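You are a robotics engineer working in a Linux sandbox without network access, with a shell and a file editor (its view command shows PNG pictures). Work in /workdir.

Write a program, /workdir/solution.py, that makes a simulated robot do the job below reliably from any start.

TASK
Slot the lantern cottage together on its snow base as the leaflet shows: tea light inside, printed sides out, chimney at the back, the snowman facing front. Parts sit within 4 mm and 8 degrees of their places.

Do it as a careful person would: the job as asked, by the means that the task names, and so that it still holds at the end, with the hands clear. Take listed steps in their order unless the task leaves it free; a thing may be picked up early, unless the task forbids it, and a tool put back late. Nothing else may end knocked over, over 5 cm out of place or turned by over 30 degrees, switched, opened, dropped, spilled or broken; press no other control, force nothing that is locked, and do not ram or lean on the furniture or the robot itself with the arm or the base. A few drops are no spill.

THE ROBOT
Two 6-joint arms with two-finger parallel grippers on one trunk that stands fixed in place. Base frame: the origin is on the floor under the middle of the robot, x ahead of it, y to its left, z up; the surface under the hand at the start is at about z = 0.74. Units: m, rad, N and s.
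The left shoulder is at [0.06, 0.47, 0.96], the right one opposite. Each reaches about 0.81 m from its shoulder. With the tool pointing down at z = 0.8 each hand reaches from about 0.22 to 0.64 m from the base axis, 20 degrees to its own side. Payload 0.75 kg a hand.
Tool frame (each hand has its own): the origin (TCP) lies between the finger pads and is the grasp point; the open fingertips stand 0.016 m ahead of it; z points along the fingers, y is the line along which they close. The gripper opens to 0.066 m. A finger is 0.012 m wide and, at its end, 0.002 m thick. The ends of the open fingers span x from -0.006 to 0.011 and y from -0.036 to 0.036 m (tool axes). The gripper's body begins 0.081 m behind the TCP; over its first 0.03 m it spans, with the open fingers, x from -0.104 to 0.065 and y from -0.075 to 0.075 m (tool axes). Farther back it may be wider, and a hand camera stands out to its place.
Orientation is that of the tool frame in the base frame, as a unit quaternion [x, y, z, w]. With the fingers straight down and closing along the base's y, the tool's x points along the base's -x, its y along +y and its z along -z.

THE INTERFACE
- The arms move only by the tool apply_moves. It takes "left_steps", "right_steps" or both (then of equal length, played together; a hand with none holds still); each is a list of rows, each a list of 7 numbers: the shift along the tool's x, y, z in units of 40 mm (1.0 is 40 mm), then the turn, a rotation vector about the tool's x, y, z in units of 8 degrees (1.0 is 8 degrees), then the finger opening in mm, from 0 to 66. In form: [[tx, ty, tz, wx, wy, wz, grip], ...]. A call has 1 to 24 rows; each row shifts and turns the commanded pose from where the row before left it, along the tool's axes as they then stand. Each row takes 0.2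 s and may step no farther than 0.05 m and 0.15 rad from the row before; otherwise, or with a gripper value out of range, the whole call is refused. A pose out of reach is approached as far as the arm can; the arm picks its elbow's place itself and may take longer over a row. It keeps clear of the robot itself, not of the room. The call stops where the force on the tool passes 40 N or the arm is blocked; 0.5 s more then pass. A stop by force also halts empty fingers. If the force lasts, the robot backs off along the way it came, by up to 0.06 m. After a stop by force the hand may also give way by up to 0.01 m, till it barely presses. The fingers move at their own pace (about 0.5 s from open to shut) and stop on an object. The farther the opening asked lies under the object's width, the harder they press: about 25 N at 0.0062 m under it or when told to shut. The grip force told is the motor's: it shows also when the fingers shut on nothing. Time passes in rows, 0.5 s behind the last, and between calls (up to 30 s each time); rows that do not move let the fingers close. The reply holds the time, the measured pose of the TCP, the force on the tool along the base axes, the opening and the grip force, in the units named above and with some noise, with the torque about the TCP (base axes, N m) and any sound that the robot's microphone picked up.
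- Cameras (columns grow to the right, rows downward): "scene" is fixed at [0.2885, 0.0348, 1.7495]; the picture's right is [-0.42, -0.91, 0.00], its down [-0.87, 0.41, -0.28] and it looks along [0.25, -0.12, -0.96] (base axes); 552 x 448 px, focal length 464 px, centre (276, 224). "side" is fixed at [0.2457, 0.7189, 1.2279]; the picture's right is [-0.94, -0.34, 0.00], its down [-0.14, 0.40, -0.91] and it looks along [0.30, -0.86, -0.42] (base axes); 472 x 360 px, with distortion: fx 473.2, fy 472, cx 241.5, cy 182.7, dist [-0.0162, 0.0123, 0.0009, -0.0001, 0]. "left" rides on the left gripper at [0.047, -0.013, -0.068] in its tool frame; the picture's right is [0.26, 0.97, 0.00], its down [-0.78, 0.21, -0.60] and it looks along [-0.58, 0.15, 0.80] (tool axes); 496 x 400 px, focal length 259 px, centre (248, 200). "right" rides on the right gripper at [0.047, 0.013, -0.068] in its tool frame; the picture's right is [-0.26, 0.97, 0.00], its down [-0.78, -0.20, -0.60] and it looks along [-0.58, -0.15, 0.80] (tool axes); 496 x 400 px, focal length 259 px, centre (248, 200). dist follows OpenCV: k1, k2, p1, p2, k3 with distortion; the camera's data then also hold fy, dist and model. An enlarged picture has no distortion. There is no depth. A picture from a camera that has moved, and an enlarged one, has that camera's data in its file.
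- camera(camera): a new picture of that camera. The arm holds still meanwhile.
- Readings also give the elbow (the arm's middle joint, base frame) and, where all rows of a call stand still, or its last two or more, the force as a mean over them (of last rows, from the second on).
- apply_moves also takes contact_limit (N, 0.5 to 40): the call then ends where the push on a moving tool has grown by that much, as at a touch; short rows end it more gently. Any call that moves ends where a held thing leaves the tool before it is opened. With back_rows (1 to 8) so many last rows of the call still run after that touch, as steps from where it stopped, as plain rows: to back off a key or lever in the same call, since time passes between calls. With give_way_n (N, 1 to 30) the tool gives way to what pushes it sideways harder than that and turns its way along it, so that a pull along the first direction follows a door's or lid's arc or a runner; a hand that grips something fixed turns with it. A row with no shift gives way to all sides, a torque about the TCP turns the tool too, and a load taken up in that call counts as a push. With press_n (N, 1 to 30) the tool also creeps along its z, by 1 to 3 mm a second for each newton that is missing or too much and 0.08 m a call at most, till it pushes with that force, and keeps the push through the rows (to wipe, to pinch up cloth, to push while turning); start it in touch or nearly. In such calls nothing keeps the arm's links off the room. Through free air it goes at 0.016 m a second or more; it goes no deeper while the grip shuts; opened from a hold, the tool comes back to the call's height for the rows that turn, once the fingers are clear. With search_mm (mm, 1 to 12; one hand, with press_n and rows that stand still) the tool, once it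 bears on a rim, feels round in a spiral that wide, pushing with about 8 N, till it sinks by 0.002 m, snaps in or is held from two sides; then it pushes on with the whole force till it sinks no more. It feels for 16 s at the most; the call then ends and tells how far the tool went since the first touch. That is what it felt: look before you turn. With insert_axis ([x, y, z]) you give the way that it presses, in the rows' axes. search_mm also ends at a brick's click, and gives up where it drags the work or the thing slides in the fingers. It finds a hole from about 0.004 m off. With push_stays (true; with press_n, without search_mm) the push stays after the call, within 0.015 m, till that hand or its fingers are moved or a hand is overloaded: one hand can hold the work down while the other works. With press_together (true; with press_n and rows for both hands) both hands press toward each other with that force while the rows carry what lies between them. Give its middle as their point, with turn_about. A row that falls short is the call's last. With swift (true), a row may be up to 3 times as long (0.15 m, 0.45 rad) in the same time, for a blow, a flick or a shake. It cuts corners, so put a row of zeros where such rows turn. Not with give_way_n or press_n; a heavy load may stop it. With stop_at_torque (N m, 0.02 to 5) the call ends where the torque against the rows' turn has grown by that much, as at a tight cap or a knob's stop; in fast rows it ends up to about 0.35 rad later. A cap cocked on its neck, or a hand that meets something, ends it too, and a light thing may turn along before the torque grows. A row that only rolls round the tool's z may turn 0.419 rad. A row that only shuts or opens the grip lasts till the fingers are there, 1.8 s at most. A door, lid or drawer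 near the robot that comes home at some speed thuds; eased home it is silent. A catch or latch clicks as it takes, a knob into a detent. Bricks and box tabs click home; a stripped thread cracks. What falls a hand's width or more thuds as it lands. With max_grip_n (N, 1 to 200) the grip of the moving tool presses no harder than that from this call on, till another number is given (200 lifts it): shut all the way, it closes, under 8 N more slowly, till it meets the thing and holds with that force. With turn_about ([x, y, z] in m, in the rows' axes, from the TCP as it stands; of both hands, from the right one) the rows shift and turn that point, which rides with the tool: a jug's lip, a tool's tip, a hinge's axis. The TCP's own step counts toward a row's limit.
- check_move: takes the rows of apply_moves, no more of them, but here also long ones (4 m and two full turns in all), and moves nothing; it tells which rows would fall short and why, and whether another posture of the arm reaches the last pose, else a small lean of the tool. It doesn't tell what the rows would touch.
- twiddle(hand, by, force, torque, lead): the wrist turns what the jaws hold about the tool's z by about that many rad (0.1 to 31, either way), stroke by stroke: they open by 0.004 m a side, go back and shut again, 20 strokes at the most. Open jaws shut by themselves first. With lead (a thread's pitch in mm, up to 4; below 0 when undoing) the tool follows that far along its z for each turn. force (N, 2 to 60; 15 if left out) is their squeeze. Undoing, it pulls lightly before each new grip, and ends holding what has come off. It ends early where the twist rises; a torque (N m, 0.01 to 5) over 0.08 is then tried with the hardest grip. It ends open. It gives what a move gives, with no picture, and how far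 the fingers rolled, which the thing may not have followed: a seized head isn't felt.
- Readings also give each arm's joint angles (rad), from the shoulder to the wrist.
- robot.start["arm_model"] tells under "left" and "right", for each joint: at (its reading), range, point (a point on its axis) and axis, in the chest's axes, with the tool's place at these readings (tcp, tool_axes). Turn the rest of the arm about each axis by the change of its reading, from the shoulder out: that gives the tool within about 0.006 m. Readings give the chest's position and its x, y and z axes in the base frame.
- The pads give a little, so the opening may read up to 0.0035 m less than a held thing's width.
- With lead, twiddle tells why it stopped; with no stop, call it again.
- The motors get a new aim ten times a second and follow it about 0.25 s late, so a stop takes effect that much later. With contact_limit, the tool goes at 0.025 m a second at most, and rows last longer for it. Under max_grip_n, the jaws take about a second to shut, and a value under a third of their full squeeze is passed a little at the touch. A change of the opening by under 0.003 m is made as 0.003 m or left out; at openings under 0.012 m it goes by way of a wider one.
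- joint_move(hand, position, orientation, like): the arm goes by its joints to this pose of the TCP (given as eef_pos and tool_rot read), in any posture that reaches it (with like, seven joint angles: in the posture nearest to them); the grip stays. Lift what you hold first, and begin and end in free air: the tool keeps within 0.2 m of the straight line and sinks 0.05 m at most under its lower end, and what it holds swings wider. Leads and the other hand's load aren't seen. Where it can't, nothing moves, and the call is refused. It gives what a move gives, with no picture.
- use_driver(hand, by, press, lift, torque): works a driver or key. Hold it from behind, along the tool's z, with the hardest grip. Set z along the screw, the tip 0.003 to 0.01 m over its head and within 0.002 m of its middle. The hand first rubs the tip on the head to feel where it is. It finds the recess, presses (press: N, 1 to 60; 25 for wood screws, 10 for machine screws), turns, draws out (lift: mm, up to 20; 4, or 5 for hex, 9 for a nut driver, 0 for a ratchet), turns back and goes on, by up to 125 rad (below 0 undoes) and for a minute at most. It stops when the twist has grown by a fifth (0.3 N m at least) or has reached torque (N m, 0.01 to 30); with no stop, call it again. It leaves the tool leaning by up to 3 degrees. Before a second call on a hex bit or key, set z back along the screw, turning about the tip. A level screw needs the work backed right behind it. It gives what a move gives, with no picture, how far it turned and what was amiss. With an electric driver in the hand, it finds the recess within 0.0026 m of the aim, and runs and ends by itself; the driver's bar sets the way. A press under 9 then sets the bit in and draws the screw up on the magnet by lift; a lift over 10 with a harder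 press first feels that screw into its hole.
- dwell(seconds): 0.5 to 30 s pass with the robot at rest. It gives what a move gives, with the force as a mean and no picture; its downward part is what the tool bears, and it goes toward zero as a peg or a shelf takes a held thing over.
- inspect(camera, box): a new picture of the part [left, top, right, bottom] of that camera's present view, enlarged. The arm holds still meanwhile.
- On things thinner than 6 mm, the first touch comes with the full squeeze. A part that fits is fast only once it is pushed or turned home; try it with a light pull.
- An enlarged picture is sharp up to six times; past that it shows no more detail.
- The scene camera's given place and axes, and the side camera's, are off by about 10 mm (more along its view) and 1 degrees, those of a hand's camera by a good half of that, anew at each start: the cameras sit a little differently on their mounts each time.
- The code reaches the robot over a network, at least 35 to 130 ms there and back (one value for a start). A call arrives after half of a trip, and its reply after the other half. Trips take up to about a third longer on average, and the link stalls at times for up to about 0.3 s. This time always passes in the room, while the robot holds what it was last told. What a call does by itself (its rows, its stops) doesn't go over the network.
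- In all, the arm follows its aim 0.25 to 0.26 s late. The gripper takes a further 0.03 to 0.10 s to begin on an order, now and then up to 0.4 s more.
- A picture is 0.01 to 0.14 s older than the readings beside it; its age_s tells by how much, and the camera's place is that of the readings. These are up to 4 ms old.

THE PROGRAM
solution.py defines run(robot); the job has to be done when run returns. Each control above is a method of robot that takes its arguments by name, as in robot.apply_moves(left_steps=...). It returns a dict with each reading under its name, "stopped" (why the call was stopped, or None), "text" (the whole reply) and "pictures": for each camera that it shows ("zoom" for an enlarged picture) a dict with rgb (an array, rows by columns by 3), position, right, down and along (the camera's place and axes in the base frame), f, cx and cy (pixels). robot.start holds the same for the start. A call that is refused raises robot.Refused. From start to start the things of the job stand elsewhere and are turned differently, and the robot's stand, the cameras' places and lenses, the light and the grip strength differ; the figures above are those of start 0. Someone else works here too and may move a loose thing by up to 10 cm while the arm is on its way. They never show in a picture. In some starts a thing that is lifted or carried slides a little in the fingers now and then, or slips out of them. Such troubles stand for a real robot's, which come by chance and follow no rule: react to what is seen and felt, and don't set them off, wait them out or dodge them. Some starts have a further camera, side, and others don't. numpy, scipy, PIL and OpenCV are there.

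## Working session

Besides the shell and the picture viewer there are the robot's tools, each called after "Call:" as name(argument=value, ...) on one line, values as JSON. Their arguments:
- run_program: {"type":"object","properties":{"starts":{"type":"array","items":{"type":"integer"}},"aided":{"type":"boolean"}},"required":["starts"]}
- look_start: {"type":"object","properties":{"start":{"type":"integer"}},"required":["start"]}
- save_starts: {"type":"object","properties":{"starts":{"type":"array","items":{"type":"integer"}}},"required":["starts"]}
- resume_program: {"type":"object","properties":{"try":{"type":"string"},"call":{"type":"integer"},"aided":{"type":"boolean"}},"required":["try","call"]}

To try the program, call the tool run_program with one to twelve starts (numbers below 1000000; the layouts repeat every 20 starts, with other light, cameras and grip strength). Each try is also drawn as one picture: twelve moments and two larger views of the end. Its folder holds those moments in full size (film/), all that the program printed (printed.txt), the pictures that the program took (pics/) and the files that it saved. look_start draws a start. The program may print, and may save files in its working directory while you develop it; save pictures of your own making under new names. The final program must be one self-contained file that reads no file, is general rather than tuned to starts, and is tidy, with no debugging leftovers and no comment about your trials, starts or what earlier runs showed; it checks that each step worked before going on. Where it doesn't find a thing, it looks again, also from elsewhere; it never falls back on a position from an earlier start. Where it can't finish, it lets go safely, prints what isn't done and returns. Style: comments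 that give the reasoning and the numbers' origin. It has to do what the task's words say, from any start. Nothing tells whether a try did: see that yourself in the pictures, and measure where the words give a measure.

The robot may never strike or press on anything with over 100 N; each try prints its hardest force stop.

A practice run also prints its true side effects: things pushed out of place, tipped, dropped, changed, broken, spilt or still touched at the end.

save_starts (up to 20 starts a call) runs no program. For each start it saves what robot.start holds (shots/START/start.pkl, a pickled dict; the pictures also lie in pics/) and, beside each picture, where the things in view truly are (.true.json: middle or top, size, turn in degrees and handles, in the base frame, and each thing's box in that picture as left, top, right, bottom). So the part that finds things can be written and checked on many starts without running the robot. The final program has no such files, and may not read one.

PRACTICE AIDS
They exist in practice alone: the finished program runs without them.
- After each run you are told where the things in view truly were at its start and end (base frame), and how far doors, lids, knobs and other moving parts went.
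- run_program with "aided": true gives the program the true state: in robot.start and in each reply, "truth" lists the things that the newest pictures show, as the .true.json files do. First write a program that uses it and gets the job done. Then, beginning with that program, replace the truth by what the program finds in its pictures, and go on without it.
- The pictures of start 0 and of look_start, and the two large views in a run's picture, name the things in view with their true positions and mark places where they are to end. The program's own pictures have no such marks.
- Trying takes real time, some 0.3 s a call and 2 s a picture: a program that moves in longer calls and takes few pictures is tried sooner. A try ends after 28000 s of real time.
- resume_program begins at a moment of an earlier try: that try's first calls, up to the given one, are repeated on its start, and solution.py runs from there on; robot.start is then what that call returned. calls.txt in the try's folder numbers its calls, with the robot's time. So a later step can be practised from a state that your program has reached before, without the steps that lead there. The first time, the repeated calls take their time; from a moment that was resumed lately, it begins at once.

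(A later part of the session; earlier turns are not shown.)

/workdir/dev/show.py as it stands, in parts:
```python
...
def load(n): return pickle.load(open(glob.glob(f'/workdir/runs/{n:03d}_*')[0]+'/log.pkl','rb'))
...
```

```bash
cd /workdir; ls; ls dev; wc -l dev/*.py; cat dev/p1_geom.py dev/p2_shape.py
```

```text
dev
pics
runs
shots
solution.py
start0
P.pkl
P2.pkl
P3.pkl
dv.py
e1.py
lib0.py
mont.py
p1_geom.py
p2_shape.py
p3_model.py
p4_vision.py
pm.py
show.py
   47 dev/dv.py
   20 dev/e1.py
   58 dev/lib0.py
   14 dev/mont.py
   62 dev/p1_geom.py
   67 dev/p2_shape.py
   17 dev/p3_model.py
  304 dev/p4_vision.py
  113 dev/pm.py
   15 dev/show.py
  717 total
import cv2
import numpy as np
from scipy.spatial.transform import Rotation

# ---------------------------------------------------------------------------------------------
# Poses. Lengths are in mm throughout; metres appear only where the robot is read.
# ---------------------------------------------------------------------------------------------

X_AXIS, Y_AXIS, Z_AXIS = np.eye(3)
DEG = np.pi / 180


def unit(v):
    v = np.asarray(v, float)
    return v / np.linalg.norm(v)


def frame(rot=np.eye(3), at=(0, 0, 0)):
    pose = np.eye(4)
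    pose[:3, :3], pose[:3, 3] = rot, at
    return pose


def shift(x=0.0, y=0.0, z=0.0):
    return frame(at=(x, y, z))


def turn(axis, degrees):
    return frame(Rotation.from_rotvec(unit(axis) * degrees * DEG).as_matrix())


def inverse(pose):
    return frame(pose[:3, :3].T, -pose[:3, :3].T @ pose[:3, 3])


def apply(pose, points):
    return np.asarray(points, float) @ pose[:3, :3].T + pose[:3, 3]


def to_pose(six):
    """A pose from a shift (mm) and a rotation vector (degrees)."""
    return frame(Rotation.from_rotvec(np.asarray(six[3:], float) * DEG).as_matrix(), six[:3])


def to_six(pose):
    return np.r_[pose[:3, 3], Rotation.from_matrix(pose[:3, :3]).as_rotvec() / DEG]


def squared_up(pose):
    """The nearest pose whose axes are exactly at right angles; readings come rounded."""
    u, _, vt = np.linalg.svd(pose[:3, :3])
    return frame(u @ vt, pose[:3, 3])


def heading(v):
    return np.arctan2(v[1], v[0]) / DEG


def wrap(degrees, period=360):
    return (degrees + period / 2) % period - period / 2


# ---------------------------------------------------------------------------------------------
# Solids made of flat coloured faces.
# ---------------------------------------------------------------------------------------------

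class Shape:
    """Faces are loops that run anticlockwise as seen from outside; further loops are holes."""

    def __init__(self):
        self.loops, self.colours, self.normals, self.offsets = [], [], [], []
        self._edges = None

    def face(self, loop, colour, holes=()):
        loop = np.asarray(loop, float)
        normal = np.cross(loop, np.roll(loop, -1, 0)).sum(0)
        if np.linalg.norm(normal) > 1e-6:
            self.loops.append([loop] + [np.asarray(h, float) for h in holes])
            self.colours.append(colour)
            self.normals.append(unit(normal))
            self.offsets.append(unit(normal) @ loop.mean(0))
        return self

    def band(self, low, high, colour):
        """The faces between two loops with equally many corners."""
        for i in range(len(low)):
            self.face([low[i - 1], low[i], high[i], high[i - 1]], colour)
        return self

    def prism(self, low, high, colour, top=None, bottom=None, holes=()):
        self.band(low, high, colour).face(high, top or colour, holes)
        return self.face(low[::-1], bottom or colour)

    def add(self, other, pose=np.eye(4)):
        for loops, colour in zip(other.loops, other.colours):
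            self.face(apply(pose, loops[0]), colour, [apply(pose, h) for h in loops[1:]])
        return self

    def edges(self):
        """Every edge once, as an array of end point pairs."""
        if self._edges is None:
            found = {}
            for loop in (loop for loops in self.loops for loop in loops):
                for a, b in zip(loop, np.roll(loop, 1, 0)):
                    found[tuple(sorted([tuple(a.round(2)), tuple(b.round(2))]))] = (a, b)
            self._edges = np.array(list(found.values()))
        return self._edges


def rect(dx, dy, z, x=0.0, y=0.0):
    return np.array([[x + i * dx / 2, y + j * dy / 2, z] for i, j in ((-1, -1), (1, -1), (1, 1), (-1, 1))])


def circle(radius, z, x=0.0, y=0.0, corners=24):
    a = np.arange(corners) * 2 * np.pi / corners
    return np.c_[x + radius * np.cos(a), y + radius * np.sin(a), np.full(corners, z)]


def block(dx, dy, z0, z1, colour, x=0.0, y=0.0, **more):
    return Shape().prism(rect(dx, dy, z0, x, y), rect(dx, dy, z1, x, y), colour, **more)


def sink_slot(shape, dx, dy, top, floor, rim, inside, x=0.0, y=0.0):
    """Adds the faces of a slot with a 1 mm chamfer and returns its mouth."""
    mouth, throat, foot = rect(dx + 2, dy + 2, top, x, y), rect(dx, dy, top - 1, x, y), rect(dx, dy, floor, x, y)
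    shape.band(mouth, throat, rim).band(throat, foot, inside).face(foot, inside)
    return mouth
```

```bash
cd /workdir; cat dev/p4_vision.py; cat dev/p3_model.py
```

```text
# ---------------------------------------------------------------------------------------------
# Seeing: the models are drawn into a picture's view, their edges are sought along their normals,
# and the poses of cameras and parts are fitted to what is found.
# ---------------------------------------------------------------------------------------------

class Node:
    """A pose relative to a parent (None: the board), and perhaps a shape that rides with it."""

    def __init__(self, pose=np.eye(4), parent=None, shape=None, name="", sharp=True):
        self.pose, self.parent, self.shape, self.name = pose.copy(), parent, shape, name
        self.sharp = sharp  # False: it hides what lies behind it, but its edges aren't used

    def world(self):
        return self.pose if self.parent is None else self.parent.world() @ self.pose

    def attach(self, parent):
        self.pose = self.world() if parent is None else inverse(parent.world()) @ self.world()
        self.parent = parent

    def rides_on(self, node):
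        return self is node or (self.parent is not None and self.parent.rides_on(node))


def features(rgb):
    """Brightness and two colour axes from the logs of the channels. Differences of these don't
    depend on exposure or colour cast. Brightness counts less, as shadows change it most."""
    r, g, b = np.moveaxis(np.log(np.asarray(rgb, np.float32) + 14), -1, 0)
    return np.stack([(r + g + b) * 0.25, (r - b) * 0.7, (r + b - 2 * g) * 0.5], -1).astype(np.float32)


def sample(image, uv):
    uv = np.asarray(uv, np.float32)
    flat = uv.reshape(-1, 2)
    count = len(flat)
    flat = np.pad(flat, ((0, -count % 1000), (0, 0))).reshape(-1, 1000, 2)  # remap limits each side
    got = cv2.remap(image, flat, None, cv2.INTER_LINEAR, borderMode=cv2.BORDER_REPLICATE)
    return got.reshape(-1, 3)[:count].reshape(*uv.shape[:-1], 3)


def edge_score(step, expected):
    """From 0 to 1: how well a measured step of the features agrees with the expected one."""
    size = np.linalg.norm(expected, axis=-1)
    along = (step * expected).sum(-1) / size
    across = np.sqrt(np.maximum((step * step).sum(-1) - along * along, 0))
    return np.clip((along - 0.7 * across) / (0.55 * size), 0, 1)


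class Picture:
    NEAR = 8.0

    def __init__(self, data, camera):
        self.rgb, self.camera = np.asarray(data["rgb"])[..., :3], camera
        self.f = float(data["f"])
        self.centre = np.array([data["cx"], data["cy"]]) - 0.5  # to the index of the pixel's middle
        self.size = np.array(self.rgb.shape[1::-1])
        self._smoothed = {}

    def smoothed(self, sigma):
        if sigma not in self._smoothed:
            self._smoothed[sigma] = cv2.GaussianBlur(self.rgb.astype(np.float32), (0, 0), sigma)
        return self._smoothed[sigma]

    def pixel(self, points):
        """Pixels of points that are given in the camera's frame."""
        return points[..., :2] / points[..., 2:] * self.f + self.centre

    def project(self, points):
        return self.pixel(apply(inverse(self.camera.world()), points))

    def inside(self, uv, margin=0):
        return ((uv >= margin) & (uv <= self.size - 1 - margin)).all(-1)

    def clipped(self, loop):
        """The part of a loop that lies in front of the camera."""
        if loop[:, 2].min() >= self.NEAR:
            return loop
        out = []
        for a, b in zip(np.roll(loop, 1, 0), loop):
            if (a[2] < self.NEAR) != (b[2] < self.NEAR):
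                out.append(a + (b - a) * (self.NEAR - a[2]) / (b[2] - a[2]))
            if b[2] >= self.NEAR:
                out.append(b)
        return np.array(out).reshape(-1, 3)

    def sees(self, points):
        """False if these camera-frame points all lie beyond one border of the view."""
        low, high = -self.centre / self.f, (self.size - self.centre) / self.f
        xy, z = points[:, :2], points[:, 2:]
        return not ((xy < low * z).all(0).any() or (xy > high * z).all(0).any())

    def draw(self, bodies):
        """Which face each pixel shows, and for each face its body, plane and features."""
        width, height = self.size
        ids, nearness = np.zeros((height, width), np.int32), np.zeros((height, width), np.float32)
        rays_u = ((np.arange(width) - self.centre[0]) / self.f).astype(np.float32)
        rays_v = ((np.arange(height) - self.centre[1]) / self.f).astype(np.float32)
        owners, planes, colours = [-1], [[0, 0, 0, -1e9]], [WOOD]
        to_camera = inverse(self.camera.world())
        for index, body in enumerate(bodies):
            world = body.world()
            pose, shape = to_camera @ world, body.shape
            if not self.sees(apply(pose, shape.edges().reshape(-1, 3))):
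                continue
            normals = np.array(shape.normals) @ pose[:3, :3].T
            offsets = np.array(shape.offsets) + normals @ pose[:3, 3]
            light = 0.64 + 0.36 * np.maximum(np.array(shape.normals) @ world[2, :3], 0)  # from above
            for k in np.flatnonzero(offsets < -0.01):
                loops = [self.clipped(apply(pose, loop)) for loop in shape.loops[k]]
                if len(loops[0]) < 3:
                    continue
                loops = [self.pixel(loop) for loop in loops if len(loop) > 2]
                u0, v0 = np.maximum(np.floor(loops[0].min(0)), 0).astype(int)
                u1, v1 = np.minimum(np.ceil(loops[0].max(0)) + 1, self.size).astype(int)
                if u0 >= u1 or v0 >= v1:
                    continue
                mask = np.zeros((v1 - v0, u1 - u0), np.uint8)
                cv2.fillPoly(mask, [np.rint((loop - (u0, v0)) * 8).astype(np.int32) for loop in loops], 1, shift=3)
                a, b, c = (normals[k] / offsets[k]).astype(np.float32)
                near = a * rays_u[u0:u1] + b * rays_v[v0:v1, None] + c
                shown = (mask > 0) & (near > nearness[v0:v1, u0:u1])
                nearness[v0:v1, u0:u1][shown] = near[shown]
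                ids[v0:v1, u0:u1][shown] = len(owners)
                owners.append(index)
                planes.append([*normals[k], offsets[k]])
                colours.append(np.array(shape.colours[k]) * light[k])
        return ids, np.array(owners), np.array(planes, float), np.array(colours, float)

    def spread_over(self, ends, pose, spacing):
        """Places on the edges, evenly spaced in the picture and clear of its border, and their ways."""
        seen = apply(pose, ends)
        low, high = (4 - self.centre) / self.f, (self.size - 5 - self.centre) / self.f
        room = np.concatenate([seen[..., :2] - low * seen[..., 2:], high * seen[..., 2:] - seen[..., :2],
                               seen[..., 2:] - 2 * self.NEAR], -1)
        a, b = room[:, 0], room[:, 1]
        cut = a / np.where(a == b, 1e-9, a - b)
        first, last = np.where(a < 0, cut, 0).max(1), np.where(b < 0, cut, 1).min(1)
        keep = (first < last) & ~((a < 0) & (b < 0)).any(1)
        way = (ends[:, 1] - ends[:, 0])[keep]
        ends = ends[keep, :1] + way[:, None] * np.c_[first, last][keep, :, None]
        seen = apply(pose, ends)
        span = np.linalg.norm(np.diff(self.pixel(seen), axis=1)[:, 0], axis=1)
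        counts = np.rint(span / spacing + 0.2).astype(int)
        which = np.repeat(np.arange(len(ends)), counts)
        part = (np.arange(len(which)) - np.repeat(np.cumsum(counts) - counts, counts) + 0.5) / counts[which]
        near, far = seen[which, 0, 2], seen[which, 1, 2]
        part = (part * near / (part * near + (1 - part) * far))[:, None]
        way = way / np.linalg.norm(way, axis=1)[:, None]
        return ends[which, 0] * (1 - part) + ends[which, 1] * part, way[which]

    def marks(self, bodies, spacing=7):
        """Points on the visible edges: their body, their place and way on it, the expected step."""
        ids, owners, planes, colours = self.draw(bodies)
        looks = features(colours)
        to_camera = inverse(self.camera.world())
        out = []
        for index, body in enumerate(bodies):
            if not body.sharp or index not in owners:
                continue
            pose = to_camera @ body.world()
            place, way = self.spread_over(body.shape.edges(), pose, spacing)
            points, uv, normal = self.trace(pose, place, way)
            sides = [ids[tuple(np.rint(uv + s * normal).astype(int).T[::-1])] for s in (-1.8, 1.8)]
            gaps = [(planes[s, :3] * points).sum(1) - planes[s, 3] for s in sides]
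            # Visible: in front of what is drawn on both sides, and on a face of its own on one.
            keep = (gaps[0] > -0.05) & (gaps[1] > -0.05)
            keep &= np.any([(owners[s] == index) & (g < 0.05) for s, g in zip(sides, gaps)], 0)
            step = looks[sides[1]] - looks[sides[0]]
            keep &= np.linalg.norm(step, axis=1) > 0.33  # weaker steps are lost in the shading
            out.append((body, place[keep], way[keep], step[keep]))
        return [mark for mark in out if len(mark[1])]

    def trace(self, pose, place, way):
        points = apply(pose, place)
        uv = self.pixel(points)
        along = self.pixel(points + 0.01 * way @ pose[:3, :3].T) - uv
        along /= np.linalg.norm(along, axis=1)[:, None] + 1e-12
        return points, uv, along[:, ::-1] * (-1, 1)

    def traced(self, body, place, way):
        return self.trace(inverse(self.camera.world()) @ body.world(), place, way)

    def seek(self, uv, normal, step, reach):
        """The offset along each normal to the best fitting edge within reach, and its score."""
        line = np.arange(-reach - 3, reach + 4)
        colours = sample(self.smoothed(0.8), uv[:, None] + line[:, None] * normal[:, None])
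        profile = features(colours)
        score = edge_score(profile[:, 4:] - profile[:, :-4], step[:, None])
        slope = np.linalg.norm(colours[:, 3:-1] - colours[:, 1:-3], axis=-1)  # logs would shift its peak
        before, here, after = slope[:, :-2], slope[:, 1:-1], slope[:, 2:]
        offsets = line[3:-3]
        score = score[:, 1:-1] * ((here >= before) & (here > after))
        score *= self.inside(uv[:, None] + offsets[:, None] * normal[:, None], 2)
        best = np.argmax(score * np.exp(-0.7 * (offsets / reach) ** 2), axis=1)
        rows = np.arange(len(uv))
        before, here, after = before[rows, best], here[rows, best], after[rows, best]
        fine = 0.5 * (after - before) / np.maximum(2 * here - before - after, 1e-6)
        return offsets[best] + np.clip(fine, -0.5, 0.5), score[rows, best]

    def agreement(self, uv, normal, step, offsets, sigma):
        """The mean edge score of the marks when they are moved by each of the offsets."""
        image, at = features(self.smoothed(sigma)), uv + offsets[:, None]
        gap = (1.3 * sigma + 0.7) * normal
        score = edge_score(sample(image, at + gap) - sample(image, at - gap), step)
        return (score * self.inside(at, 2)).mean(1)

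    def best_shift(self, marks, reach, rolls=(0,)):
        """The shift (px) and the turn about the picture's centre that suit the marks best."""
        traced = [self.traced(*mark[:3]) for mark in marks]
        uv, normal = (np.concatenate([t[i] for t in traced]) for i in (1, 2))
        step = np.concatenate([mark[3] for mark in marks])
        uv, normal, step = (a[::len(a) // 260 + 1] for a in (uv, normal, step))
        pitch = max(2, int(round(reach / 16)))
        line = np.arange(-(reach // pitch), reach // pitch + 1) * pitch
        offsets = np.stack(np.meshgrid(line, line), -1).reshape(-1, 2)
        liking = 1 - 0.1 * (np.linalg.norm(offsets, axis=1) / reach) ** 2
        results = []
        for roll in rolls:
            rot = turn(Z_AXIS, roll)[:2, :2]
            scores = liking * self.agreement((uv - self.centre) @ rot.T + self.centre, normal @ rot.T,
                                             step, offsets, 0.7 * pitch)
            results.append((scores.max(), roll, *offsets[scores.argmax()]))
        _, roll, du, dv = max(results)
        return np.array([du, dv]), roll, uv.mean(0)

    def aim_camera(self, bodies, reach, rolls=(0,)):
        """A coarse search: turns the camera so that the fixed edges fall on those in the picture."""
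        marks = [m for m in self.marks(bodies) if not m[0].rides_on(self.camera)]
        if marks:
            move, roll, middle = self.best_shift(marks, reach, rolls)
            rolled = turn(Z_AXIS, roll)
            old = unit(apply(rolled, [*(middle - self.centre), self.f]))
            new = unit([*(old[:2] / old[2] * self.f + move), self.f])
            swing = frame(Rotation.from_rotvec(np.cross(old, new)).as_matrix())
            self.camera.pose = self.camera.pose @ inverse(swing @ rolled)


class Fit:
    """Fits the poses of some nodes to the edges in some pictures.

    free maps each node to its uncertainty before the fit: six sigmas (mm, degrees) along and about
    its own axes, or a covariance. reaches are the distances (px) over which edges are sought, one
    for each round. prior gives the expected poses where they differ from the starting ones.
    """

    def __init__(self, pictures, bodies, free, reaches=(10, 5, 3), prior=None):
        self.free = list(free)
        expected = [(prior or {}).get(node, node.pose).copy() for node in self.free]
        spreads = [np.asarray(s, float) for s in free.values()]
        stiffness = [np.linalg.inv(s if s.ndim == 2 else np.diag(s ** 2)) for s in spreads]
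        for reach in reaches:
            self.matches = []
            for picture in pictures:
                for body, place, way, step in picture.marks(bodies):
                    _, uv, normal = picture.traced(body, place, way)
                    offset, score = picture.seek(uv, normal, step, reach)
                    self.matches.append((picture, body, place, way, uv + offset[:, None] * normal, score))
            for width in np.geomspace(1.5 * reach, max(0.5 * reach, 1.6), 5):
                self.improve(expected, stiffness, width)

    def misses(self, picture, body, place, way, found):
        points, uv, normal = picture.traced(body, place, way)
        return points, normal, ((found - uv) * normal).sum(1)

    def improve(self, expected, stiffness, width):
        """One Gauss-Newton step with Tukey's weights, which drop misses beyond width (px)."""
        size = 6 * len(self.free)
        matrix, pull = np.zeros((size, size)), np.zeros(size)
        for k, node in enumerate(self.free):
            own = slice(6 * k, 6 * k + 6)
            matrix[own, own] += stiffness[k]
            pull[own] += stiffness[k] @ to_six(inverse(node.pose) @ expected[k])
        for picture, body, place, way, found, score in self.matches:
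            points, normal, miss = self.misses(picture, body, place, way, found)
            depth = points[:, 2:]
            slope = picture.f / depth * np.c_[normal, -(normal * points[:, :2] / depth).sum(1)]
            rows = np.zeros((len(miss), size))
            for k, node in enumerate(self.free):
                sign = int(body.rides_on(node)) - int(picture.camera.rides_on(node))
                if sign:
                    to_node = inverse(node.world()) @ picture.camera.world()
                    push = slope @ to_node[:3, :3].T
                    rows[:, 6 * k:6 * k + 6] = sign * np.c_[push, np.cross(apply(to_node, points), push) * DEG]
            # Neighbouring marks err alike, so each counts as good to 1.5 px only.
            weight = score * np.maximum(1 - (miss / width) ** 2, 0) ** 2 / 1.5 ** 2
            matrix += rows.T @ (rows * weight[:, None])
            pull += rows.T @ (weight * miss)
        self.covariance = np.linalg.inv(matrix)
        for node, change in zip(self.free, (self.covariance @ pull).reshape(-1, 6)):
            node.pose = node.pose @ to_pose(change)

    def spread(self, node):
        k = 6 * self.free.index(node)
        return self.covariance[k:k + 6, k:k + 6]

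    def support(self, bodies=None, picture=None):
        """The share of the expected edge marks that were found in place, and their number."""
        hits = total = 0
        for match in self.matches:
            if (bodies is None or match[1] in bodies) and picture in (None, match[0]):
                hits += int(((np.abs(self.misses(*match[:5])[2]) < 1.5) & (match[5] > 0.25)).sum())
                total += len(match[5])
        return hits / max(total, 1), hits


WHITE, BLUE, GOLD, TAN = (210, 210, 212), (70, 98, 140), (200, 158, 58), (172, 140, 98)
WOOD, DARK, BLACK = (185, 152, 105), (85, 85, 88), (36, 36, 36)
RED, GREEN, TEAL, BROWN = (158, 28, 42), (24, 76, 44), (52, 146, 136), (150, 96, 48)
SLOTS = {"door gable": (-6.5, 0, 0, 56), "back gable": (56.5, 0, 180, 44), "left wall": (25, 40.5, -90, 36),
         "right wall": (25, -40.5, 90, 36), "tall fir foot": (25, 88, 0, 20), "short fir foot": (15, -88, 0, 20),
         "fence": (-55, 60, 0, 40), "snowman": (-52, -55, 0, 16)}
def base_shape():
    s = Shape(); holes = []
    for x, y, yaw, tab in SLOTS.values():
        dx, dy = (3.8, tab + 0.8) if yaw % 180 == 0 else (tab + 0.8, 3.8)
        holes.append(sink_slot(s, dx, dy, 12, 2, (185, 185, 188), DARK, x, y))
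    s.prism(rect(150, 244, 0), rect(150, 244, 12), WHITE, holes=holes)
    ring = [circle(r, z, 25) for r, z in ((22.5, 12), (22.5, 18), (20.5, 18), (19, 16.5), (19, 12))]
    for a, b in zip(ring, ring[1:]): s.band(a, b, GOLD)
    return s
def board_shape():
    return block(280, 680, -10, 0, BLUE, x=-20)
```

```bash
cd /workdir; cat dev/pm.py; python3 -c "
import pickle
P=pickle.load(open('dev/P3.pkl','rb'))
print({k:round(float(v),2) for k,v in P.items()})
"; cat dev/dv.py dev/lib0.py dev/show.py
```

```text
P=dict(ringR=22,ringr=19,ringch=1.2,ringH=6,slotw=3.8,slotl=0.8,baseH=12,rackx=14,racky=15,rackH=13,cbt=5,cbl=22,cbh=7,cbg=0.3,
 eave=62,apex=96,wallH=60,crk=22,crh=11.5,
 t_v=8,t_z1=30.3,t_c=21.6,t_n=17.6,t_top=11,t_slit=27.5,s_v=8,s_z1=23.7,s_c=18.4,s_n=14.9,s_top=9.4,s_slit=21.5,slit=3.8,
 T_v=8,T_z1=31,T_c=21.6,T_n=17.6,T_z2=56.5,T_c2=14.5,T_n2=11,T_neck=3.5,T_zs=78,T_slit=29,S_v=8,S_z1=25,S_c=18.4,S_n=14.9,S_z2=44.5,S_c2=12.5,S_n2=9.5,S_slit=23,
 st1=9,st2=6.5,st2z=8,st3=10,st3z=11.5,st4=3,st4z=12.3,
 f_sh=26,f_gap=21.5,f_w=8.5,
 m1=10,m2=14,m2z=5,m3=15,m3z=12,m4=12.5,m4z=20,m5=7,m5z=25.5,m6=10,m6z=30,m7=9.5,m7z=36,m8=7.5,m8z=39,
 fx0=-5.5,ft=1.5,fX0=-14,fX1=22,fT=14,fT0=14,fy=0)
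def mirrored(half):
    half=list(half); return half+[(-y,z) for y,z in half[::-1] if y]
def plate(half,tab,front,back,rim):
    half=([(tab/2,-10),(tab/2,0)] if tab else [])+list(half)
    o=np.array(mirrored(half),float)
    return Shape().prism(np.c_[np.full(len(o),-1.5),o],np.c_[np.full(len(o),1.5),o],rim,top=back,bottom=front)
def shapes(p):
    q=type('P',(),p); S={}
    S['gable']=lambda tab: plate([(42,0),(42,q.eave),(0,q.apex)],tab,RED,TAN,RED)
    s=Shape(); holes=[]
    for x,y,yaw,tab in SLOTS.values():
        dx,dy=(q.slotw,tab+q.slotl) if yaw%180==0 else (tab+q.slotl,q.slotw)
        holes.append(sink_slot(s,dx,dy,q.baseH,2,(185,185,188),DARK,x,y))
    s.prism(rect(150,244,0),rect(150,244,q.baseH),WHITE,holes=holes)
    ring=[circle(r,z+q.baseH,25) for r,z in ((q.ringR,0),(q.ringR,q.ringH),(q.ringr+q.ringch,q.ringH),(q.ringr,q.ringH-q.ringch),(q.ringr,0))]
    for a,b in zip(ring,ring[1:]): s.band(a,b,GOLD)
    out={'base':s}
    b=block(280,680,-10,0,BLUE,x=-20)
    for i in(-1,1):
        for j in(-1,1):
            X,Y=75+q.cbg,122+q.cbg
            b.add(block(q.cbt,q.cbl,0,q.cbh,TAN,i*(X+q.cbt/2),j*(Y+q.cbt-q.cbl/2))).add(block(q.cbl-q.cbt,q.cbt,0,q.cbh,TAN,i*(X-(q.cbl-q.cbt)/2),j*(Y+q.cbt/2)))
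    for n,(x,y,tab) in RACKS.items():
        h=sink_slot(b,q.slotw,tab+q.slotl,q.rackH,3,TAN,(90,70,48),x,y)
        b.prism(rect(q.rackx,tab+q.racky,0,x,y),rect(q.rackx,tab+q.racky,q.rackH,x,y),TAN,holes=[h])
    h=sink_slot(b,q.crh,q.crh,q.rackH,3,TAN,(90,70,48),-125,-70); b.prism(rect(q.crk,q.crk,0,-125,-70),rect(q.crk,q.crk,q.rackH,-125,-70),TAN,holes=[h])
    out['board']=b
    out['door gable']=S['gable'](56); out['back gable']=S['gable'](44)
    out['left wall']=out['right wall']=plate([(29,0),(29,3),(29,q.wallH)],36,RED,TAN,RED)
    w=q.slit/2
    out['tall fir foot']=plate([(27,0),(27,q.t_v),(q.t_n,q.t_z1),(q.t_c,q.t_z1),(q.t_top,54),(w+1,54),(w,53),(w,q.t_slit)],20,GREEN,GREEN,GREEN)
    out['short fir foot']=plate([(23,0),(23,q.s_v),(q.s_n,q.s_z1),(q.s_c,q.s_z1),(q.s_top,42),(w+1,42),(w,41),(w,q.s_slit)],20,TEAL,TEAL,TEAL)
    for n,k,hw,H,c in(('tall fir top','T',27,97,GREEN),('short fir top','S',23,77,TEAL)):
        g=lambda a:p[k+'_'+a]; zs=H-97+q.T_zs
        s=plate([(w,g('slit')),(w,1),(w+1,0),(hw,0),(hw,g('v')),(g('n'),g('z1')),(g('c'),g('z1')),(g('n2'),g('z2')),(g('c2'),g('z2')),(q.T_neck,zs)],0,c,c,c)
        out[n]=s.add(plate([(q.st1,zs),(q.st2,zs+q.st2z),(q.st3,zs+q.st3z),(q.st4,zs+q.st4z),(0,H)],0,(190,160,40),(190,160,40),c))
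    pts=[(32,0)]; d=(64-q.f_w)/4
    for k in(2,1,0):
        c=k*d
        pts+=([(c+q.f_w/2,q.f_gap)] if k<2 else [])+[(c+q.f_w/2,q.f_sh),(c,30)]+([(c-q.f_w/2,q.f_sh),(c-q.f_w/2,q.f_gap)] if k else [])
    out['fence']=plate(pts,40,BROWN,TAN,BROWN)
    out['snowman']=plate([(q.m1,0),(q.m2,q.m2z),(q.m3,q.m3z),(q.m4,q.m4z),(q.m5,q.m5z),(q.m6,q.m6z),(q.m7,q.m7z),(q.m8,q.m8z),(q.m8,48)],16,WHITE,TAN,WHITE)
    for n,sg in(('f+',1),('f-',-1)):
        lo=np.array([[q.fX0,q.fY,-14],[q.fX1,.5,-14],[q.fX1,q.fT,-14],[q.fX0,q.fT,-14]],float); hi=np.array([[q.fx0,0,16],[-q.fx0,0,16],[-q.fx0,q.ft,16],[q.fx0,q.ft,16]],float)
        lo[:,1]+=q.fy; hi[:,1]+=q.fy
        if sg<0: lo=(lo*[1,-1,1])[::-1]; hi=(hi*[1,-1,1])[::-1]
        out[n]=Shape().prism(lo,hi,BLACK)
        def sec(z,x0,x1,t):
            a=np.array([[x0,(16-z)*q.fY/30,z],[x1,.8,z],[x1,t,z],[x0,t,z]],float); return a if sg>0 else (a*[1,-1,1])[::-1]
        s1,s2,s3=sec(-30,-21,15,23),sec(-40,-25,21,26),sec(-62,-32,21,26)
        out['o'+n]=Shape().band(s1,lo,BLACK).band(s2,s1,BLACK).prism(s3,s2,BLACK)
    def across(pts,x0,x1,c,**k):
        o=np.array(pts,float); return Shape().prism(np.c_[np.full(len(o),x0),o],np.c_[np.full(len(o),x1),o],c,**k)
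    r=across(mirrored([(0,q.r_ia),(q.r_iw,0),(50,q.r_oz),(0,q.r_oa)]),-40,40,WHITE)
    r.add(block(q.fin1-q.fin0,q.fint,q.r_oa-3,q.finz,GOLD,(q.fin0+q.fin1)/2))
    h=sink_slot(r,q.sokh,q.sokh,q.sokz,48,BRICK,(80,45,35),q.sokx)
    r.prism(rect(q.sok,q.sok,34,q.sokx),rect(q.sok,q.sok,q.sokz,q.sokx),BRICK,holes=[h])
    out['roof']=r
    t=Shape().prism(circle(18,0),circle(18,q.teaH),(225,222,210))
    rings=[circle(a,z,corners=8) for a,z in((q.fl0,q.teaH),(q.fl1,q.fl1z),(q.fl2,q.fl2z),(.5,34))]
    for a,b in zip(rings,rings[1:]): t.band(a,b,(215,150,50))
    out['tea light']=t
    out['chimney']=block(q.chw,q.chw,0,29-q.chp,(150,70,55),top=WHITE).add(block(11,11,-q.chp,0,TAN))
    return out
BRICK=(160,105,88)
RACKS={'back gable':(80,285,44),'door gable':(80,180,56),'left wall':(0,285,36),'right wall':(0,190,36),'tall fir foot':(80,-185,20),'tall fir top':(80,-280,54),'short fir foot':(0,-185,20),'short fir top':(0,-280,46),'fence':(-90,-190,40),'snowman':(-90,-280,16)}
def alledges(s): return np.array([(a,b) for ls in s.loops for l in ls for a,b in zip(l,np.roll(l,1,0))])
def refine(P,names,shapes,pics,bodiesof,free,prior,reach,sig=1.5):
    """joint Gauss-Newton over shape parameters and poses; bodiesof(pic) lists the nodes, node.name keys the shapes"""
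    S=shapes(P); M=[]; E={n:alledges(s) for n,s in S.items()}
    dE=[]
    for n in names:
        S2=shapes({**P,n:P[n]+0.01}); dE.append({k:(alledges(s)-E[k])/0.01 for k,s in S2.items()})
    free=list(free.items()); N=len(names); size=N+6*len(free)
    A=[];b=[];W=[]
    for pic in pics:
        bodies=bodiesof(pic)
        for x in bodies: x.shape=S.get(x.name,x.shape)
        for body,place,way,step in pic.marks(bodies,5):
            pts,uv,nrm=pic.traced(body,place,way); off,sc=pic.seek(uv,nrm,step,reach)
            slope=pic.f/pts[:,2:]*np.c_[nrm,-(nrm*pts[:,:2]/pts[:,2:]).sum(1)]
            rows=np.zeros((len(uv),size))
            if body.name in E:
                e=E[body.name]; d=e[:,1]-e[:,0]; t=np.clip(((place[:,None]-e[:,0])*d).sum(-1)/(d*d).sum(-1),0,1)
                i=np.linalg.norm(e[:,0]+t[...,None]*d-place[:,None],axis=-1).argmin(1); t=t[np.arange(len(i)),i][:,None]
                push=slope@(inverse(body.world())@pic.camera.world())[:3,:3].T
                for k in range(N): rows[:,k]=(push*(dE[k][body.name][i,0]*(1-t)+dE[k][body.name][i,1]*t)).sum(1)
            for k,(node,_) in enumerate(free):
                sign=int(body.rides_on(node))-int(pic.camera.rides_on(node))
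                if sign:
                    tn=inverse(node.world())@pic.camera.world(); push=slope@tn[:3,:3].T
                    rows[:,N+6*k:N+6*k+6]=sign*np.c_[push,np.cross(apply(tn,pts),push)*DEG]
            A.append(rows); b.append(off); W.append(sc)
    A=np.vstack(A); b=np.concatenate(b); W=np.concatenate(W); x=np.zeros(size)
    K=np.r_[np.full(N,1/sig**2),np.concatenate([1/np.array(s,float)**2 for _,s in free])]
    x0=np.r_[np.zeros(N),np.concatenate([to_six(inverse(n.pose)@prior.get(n,n.pose)) for n,_ in free])]
    for width in np.geomspace(1.5*reach,max(1.6,.5*reach),6):
        w=W*np.maximum(1-((b-A@x)/width)**2,0)**2/1.5**2
        H=A.T@(A*w[:,None])+np.diag(K); x=np.linalg.solve(H,A.T@(w*b)+K*x0)
    for k,n in enumerate(names): P[n]+=x[k]
    for k,(n,_) in enumerate(free): n.pose=n.pose@to_pose(x[N+6*k:N+6*k+6])
    print('reach',reach,'inliers %.2f'%np.mean((abs(b-A@x)<1.5)&(W>.25)),'rms %.2f'%np.sqrt(np.sum(w*(b-A@x)**2)/w.sum()))
    return dict(zip(names,np.sqrt(np.diag(np.linalg.inv(H)))[:N]))
EYE={'left':squared_up(frame(np.array([[0.26,0.97,0],[-0.78,0.21,-0.6],[-0.58,0.15,0.8]]).T,[47,-13,-68])),
     'right':squared_up(frame(np.array([[-0.26,0.97,0],[-0.78,-0.2,-0.6],[-0.58,-0.15,0.8]]).T,[47,13,-68]))}
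{'ringR': 22.38, 'ringr': 19.09, 'ringch': 0.4, 'ringH': 4.78, 'slotw': 3.5, 'slotl': 0.72, 'baseH': 14.59, 'rackx': 15.58, 'racky': 13.72, 'rackH': 13.0, 'cbt': 4.26, 'cbl': 22.48, 'cbh': 8.36, 'cbg': 1.02, 'eave': 60.44, 'apex': 95.9, 'wallH': 59.25, 'crk': 19.8, 'crh': 11.92, 't_v': 8.53, 't_z1': 30.03, 't_c': 21.55, 't_n': 17.31, 't_top': 11.38, 't_slit': 27.21, 's_v': 6.11, 's_z1': 23.42, 's_c': 18.34, 's_n': 14.54, 's_top': 9.86, 's_slit': 20.64, 'slit': 3.71, 'T_v': 10.32, 'T_z1': 31.96, 'T_c': 21.57, 'T_n': 17.23, 'T_z2': 57.38, 'T_c2': 14.55, 'T_n2': 10.75, 'T_neck': 3.15, 'T_zs': 78.85, 'T_slit': 29.73, 'S_v': 8.73, 'S_z1': 25.41, 'S_c': 18.46, 'S_n': 14.88, 'S_z2': 45.38, 'S_c2': 12.55, 'S_n2': 9.36, 'S_slit': 23.79, 'st1': 9.07, 'st2': 6.55, 'st2z': 7.13, 'st3': 10.06, 'st3z': 12.17, 'st4': 3.81, 'st4z': 13.11, 'f_sh': 26.18, 'f_gap': 20.91, 'f_w': 7.96, 'm1': 11.23, 'm2': 13.92, 'm2z': 3.79, 'm3': 15.09, 'm3z': 9.93, 'm4': 13.78, 'm4z': 16.2, 'm5': 7.79, 'm5z': 23.23, 'm6': 10.07, 'm6z': 29.87, 'm7': 9.4, 'm7z': 34.27, 'm8': 7.6, 'm8z': 36.51, 'fx0': -5.02, 'ft': 1.63, 'fX0': -15.76, 'fX1': 10.59, 'fT': 15.43, 'fT0': 14.0, 'fy': -0.02, 'r_ia': 41.91, 'r_iw': 49.84, 'r_oz': 4.25, 'r_oa': 45.71, 'fin0': -35.96, 'fin1': 12.96, 'fint': 2.7, 'finz': 59.64, 'sokh': 11.69, 'sokz': 59.88, 'sokx': 24.11, 'sok': 19.8, 'teaH': 17.09, 'fl0': 2.5, 'fl1': 4.71, 'fl1z': 21.85, 'fl2': 3.53, 'fl2z': 27.87, 'chw': 15.92, 'chp': 9.69, 'fY': 2.96}
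import sys,glob,pickle,time,os
D='/workdir/dev/'; sys.path.insert(0,D)
for f in sorted(glob.glob(D+'p[1-4]_*.py')): exec(compile(open(f).read(),f,'exec'))
from show import load,mont
np.set_printoptions(precision=2,suppress=True,linewidth=170)
def campose(p):
    return squared_up(frame(np.c_[p['right'],p['down'],p['along']],np.array(p['position'])*1000))
def overlay(pic,bodies,fit=None,up=1):
    im=cv2.resize(pic.rgb,None,fx=up,fy=up,interpolation=cv2.INTER_CUBIC)
    if fit is None:
        for b,place,way,step in pic.marks(bodies,3):
            for u in pic.traced(b,place,way)[1]:
                u=np.rint((u+.5)*up-.5).astype(int); im[u[1],u[0]]=(255,0,255) if up==1 else (255,255,0)
    else:
        for m in fit.matches:
            if m[0] is pic:
                uv=pic.traced(*m[1:4])[1]; miss=fit.misses(*m[:5])[2]
                for u,e,s in zip(uv,miss,m[5]):
                    cv2.circle(im,tuple(np.rint((u+.5)*up-.5).astype(int)),1,(0,255,0) if abs(e)<1.5 and s>.25 else (255,0,255),-1)
    return im
def synth(pic,bodies):
    ids,o,p,c=pic.draw(bodies); return c[ids].clip(0,255).astype('u1')
def rectify(pic,P,a0,a1,b0,b1,sc=6,grid=10,gain=1.0,shape=None):
    """plane: P's y (to the left) and z (up), at P's x=0"""
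    a,b=np.meshgrid(np.arange(a1,a0,-1/sc),np.arange(b1,b0,-1/sc))
    uv=pic.project(apply(P,np.stack([0*a,a,b],-1))).astype('f4')
    im=cv2.remap(pic.rgb,uv,None,cv2.INTER_CUBIC)
    im=(255*(im/255.)**(1/gain)).astype('u1')
    o=im.copy()
    for k in range(int(np.ceil(a0/grid))*grid,int(a1)+1,grid):
        x=int(round((a1-k)*sc)); cv2.line(o,(x,0),(x,9999),(255,255,255)); cv2.putText(im,str(k),(x+1,im.shape[0]-3),0,.35,(255,255,0))
    for k in range(int(np.ceil(b0/grid))*grid,int(b1)+1,grid):
        y=int(round((b1-k)*sc)); cv2.line(o,(0,y),(9999,y),(255,255,255)); cv2.putText(im,str(k),(0,y-1),0,.35,(255,255,0))
    im=cv2.addWeighted(im,.75,o,.25,0)
    if shape is not None:
        for e in shape.edges():
            if (e[:,0]<0).all(): cv2.line(im,*[tuple(np.rint(np.array([(a1-p[1])*sc,(b1-p[2])*sc])*8).astype(int)) for p in e],(255,0,255),1,cv2.LINE_AA,3)
    return im
def views(L,B):
    """group pictures by camera pose"""
    cams={}; pics=[]
    for e in L:
        p=e['pic']; key=(e['cam'],e['r']['t'] if e['cam'] in('left','right') else 0)
        if key not in cams:
            cams[key]=Node(inverse(B)@campose(p),name=e['cam']); cams[key].read=cams[key].pose.copy(); cams[key].r=e['r']; cams[key].pics=[]
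        pics.append(Picture(p,cams[key])); cams[key].pics.append(pics[-1])
    return list(cams.values()),pics
import numpy as np, pickle, time, cv2
from scipy.spatial.transform import Rotation as Ro
np.set_printoptions(precision=4,suppress=True,linewidth=160)
def unit(v):
    v=np.asarray(v,float); return v/np.linalg.norm(v)
def T(R,p):
    M=np.eye(4); M[:3,:3]=R; M[:3,3]=p; return M
def inv(M):
    return T(M[:3,:3].T,-M[:3,:3].T@M[:3,3])
def pose(p,z,y):
    z=unit(z); y=np.asarray(y,float); y=unit(y-z*(y@z)); return T(np.c_[np.cross(y,z),y,z],p)
CAM={'left':T(np.array([[0.26,0.97,0],[-0.78,0.21,-0.6],[-0.58,0.15,0.8]]).T,[0.047,-0.013,-0.068]),
     'right':T(np.array([[-0.26,0.97,0],[-0.78,-0.2,-0.6],[-0.58,-0.15,0.8]]).T,[0.047,0.013,-0.068])}
class Rig:
    def __init__(s,robot):
        s.robot=robot; s.r=dict(robot.start); s.log=[]
        s.cmd={h:s.tool(h) for h in ('left','right')}
        s.grip={h:min(66,s.r[h+'_opening']*1000) for h in ('left','right')}
    def tool(s,h):
        return T(Ro.from_quat(s.r[h+'_tool_rot']).as_matrix(),s.r[h+'_eef_pos'])
    def rows(s,A,B,g,step=0.04,turn=0.13):
        D=inv(A)@B; w=Ro.from_matrix(D[:3,:3]).as_rotvec(); d=D[:3,3]
        n=max(1,int(np.ceil(max(np.linalg.norm(d)/step,np.linalg.norm(w)/turn))))
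        out=[]
        for i in range(n):
            Ri=Ro.from_rotvec(w*i/n)
            out.append([*(Ri.inv().apply(d/n)/0.04),*(np.degrees(w/n)/8),g])
        return [[float(x) for x in r] for r in out]
    def go(s,h,B,grip=None,step=0.04,turn=0.13,**k):
        if grip is not None: s.grip[h]=grip
        rows=s.rows(s.cmd[h],B,s.grip[h],step,turn)
        for i in range(0,len(rows),24):
            r=s.robot.apply_moves(**{h+'_steps':rows[i:i+24]},**k); s.r.update(r)
            if r['stopped']: break
        s.cmd[h]=s.tool(h) if r['stopped'] else B.copy()
        e=inv(B)@s.tool(h)
        print(h,'t',r['t'],'at',r[h+'_eef_pos'],'err',np.round((s.tool(h)[:3,3]-B[:3,3])*1000,1),np.round(np.degrees(Ro.from_matrix(e[:3,:3]).as_rotvec()),1),'F',r[h+'_contact_force'],'q',r[h+'_joint angles'],'open',r[h+'_opening'],r['stopped'] or '')
        return r
    def pic(s,c,box=None,tag=''):
        r=s.robot.camera(camera=c) if box is None else s.robot.inspect(camera=c,box=box)
        p=r['pictures'][c if box is None else 'zoom']
        s.log.append(dict(cam=c,box=box,tag=tag,pic=p,r={k:v for k,v in s.r.items() if k not in('pictures','text','truth')}))
        return p
    def zoom_at(s,c,X,half,tag=''):
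        if c in CAM:
            C=s.tool(c)@CAM[c]; x=(inv(C)@np.r_[X,1])[:3]; f=259.2; u=248+f*x[0]/x[2]; v=200+f*x[1]/x[2]; W,H=496,400
        else:
            p=s.robot.start['pictures'][c]; x=np.array([p['right'],p['down'],p['along']])@(np.array(X)-p['position']); f=p['f']; u=p['cx']+f*x[0]/x[2]; v=p['cy']+f*x[1]/x[2]; H,W=p['rgb'].shape[:2]
        w=min(W/2,max(W/12,half*f/x[2])); h=w*H/W
        u=np.clip(u,w,W-w); v=np.clip(v,h,H-h)
        return s.pic(c,[int(round(a)) for a in(u-w,v-h,u+w,v+h)],tag)
    def save(s): pickle.dump(s.log,open('log.pkl','wb'))
def look_pose(h,X,dist,along,up):
    """tool pose whose camera looks at X along `along`; tool x leans to `up`"""
    a=unit(along); d=-np.asarray(up,float); d=unit(d-a*(d@a))
    C=T(np.c_[np.cross(d,a),d,a],np.asarray(X)-a*dist)
    U,_,V=np.linalg.svd(CAM[h][:3,:3])
    return C@inv(T(U@V,CAM[h][:3,3]))
import sys,glob,pickle,numpy as np,cv2
def load(n): return pickle.load(open(glob.glob(f'/workdir/runs/{n:03d}_*')[0]+'/log.pkl','rb'))
def mont(ims,n,out='/tmp/a.png',labels=None,sc=1):
    h=max(i.shape[0] for i in ims); w=max(i.shape[1] for i in ims)
    M=np.zeros((h*((len(ims)+n-1)//n),w*n,3),np.uint8)
    for i,im in enumerate(ims):
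        im=np.ascontiguousarray(im).copy()
        if labels is not None: cv2.putText(im,str(labels[i]),(3,16),0,0.55,(255,255,0),2)
        M[i//n*h:i//n*h+im.shape[0],i%n*w:i%n*w+im.shape[1]]=im
    if sc!=1: M=cv2.resize(M,None,fx=sc,fy=sc,interpolation=cv2.INTER_AREA)
    cv2.imwrite(out,M[...,::-1])
if __name__=='__main__':
    L=load(int(sys.argv[1])); idx=list(eval(sys.argv[2])); idx=[i for i in idx if i<len(L)]
    mont([L[i]['pic']['rgb'] for i in idx],int(sys.argv[3]),labels=idx,sc=float(sys.argv[4]) if len(sys.argv)>4 else 1)
    print(len(L))
```

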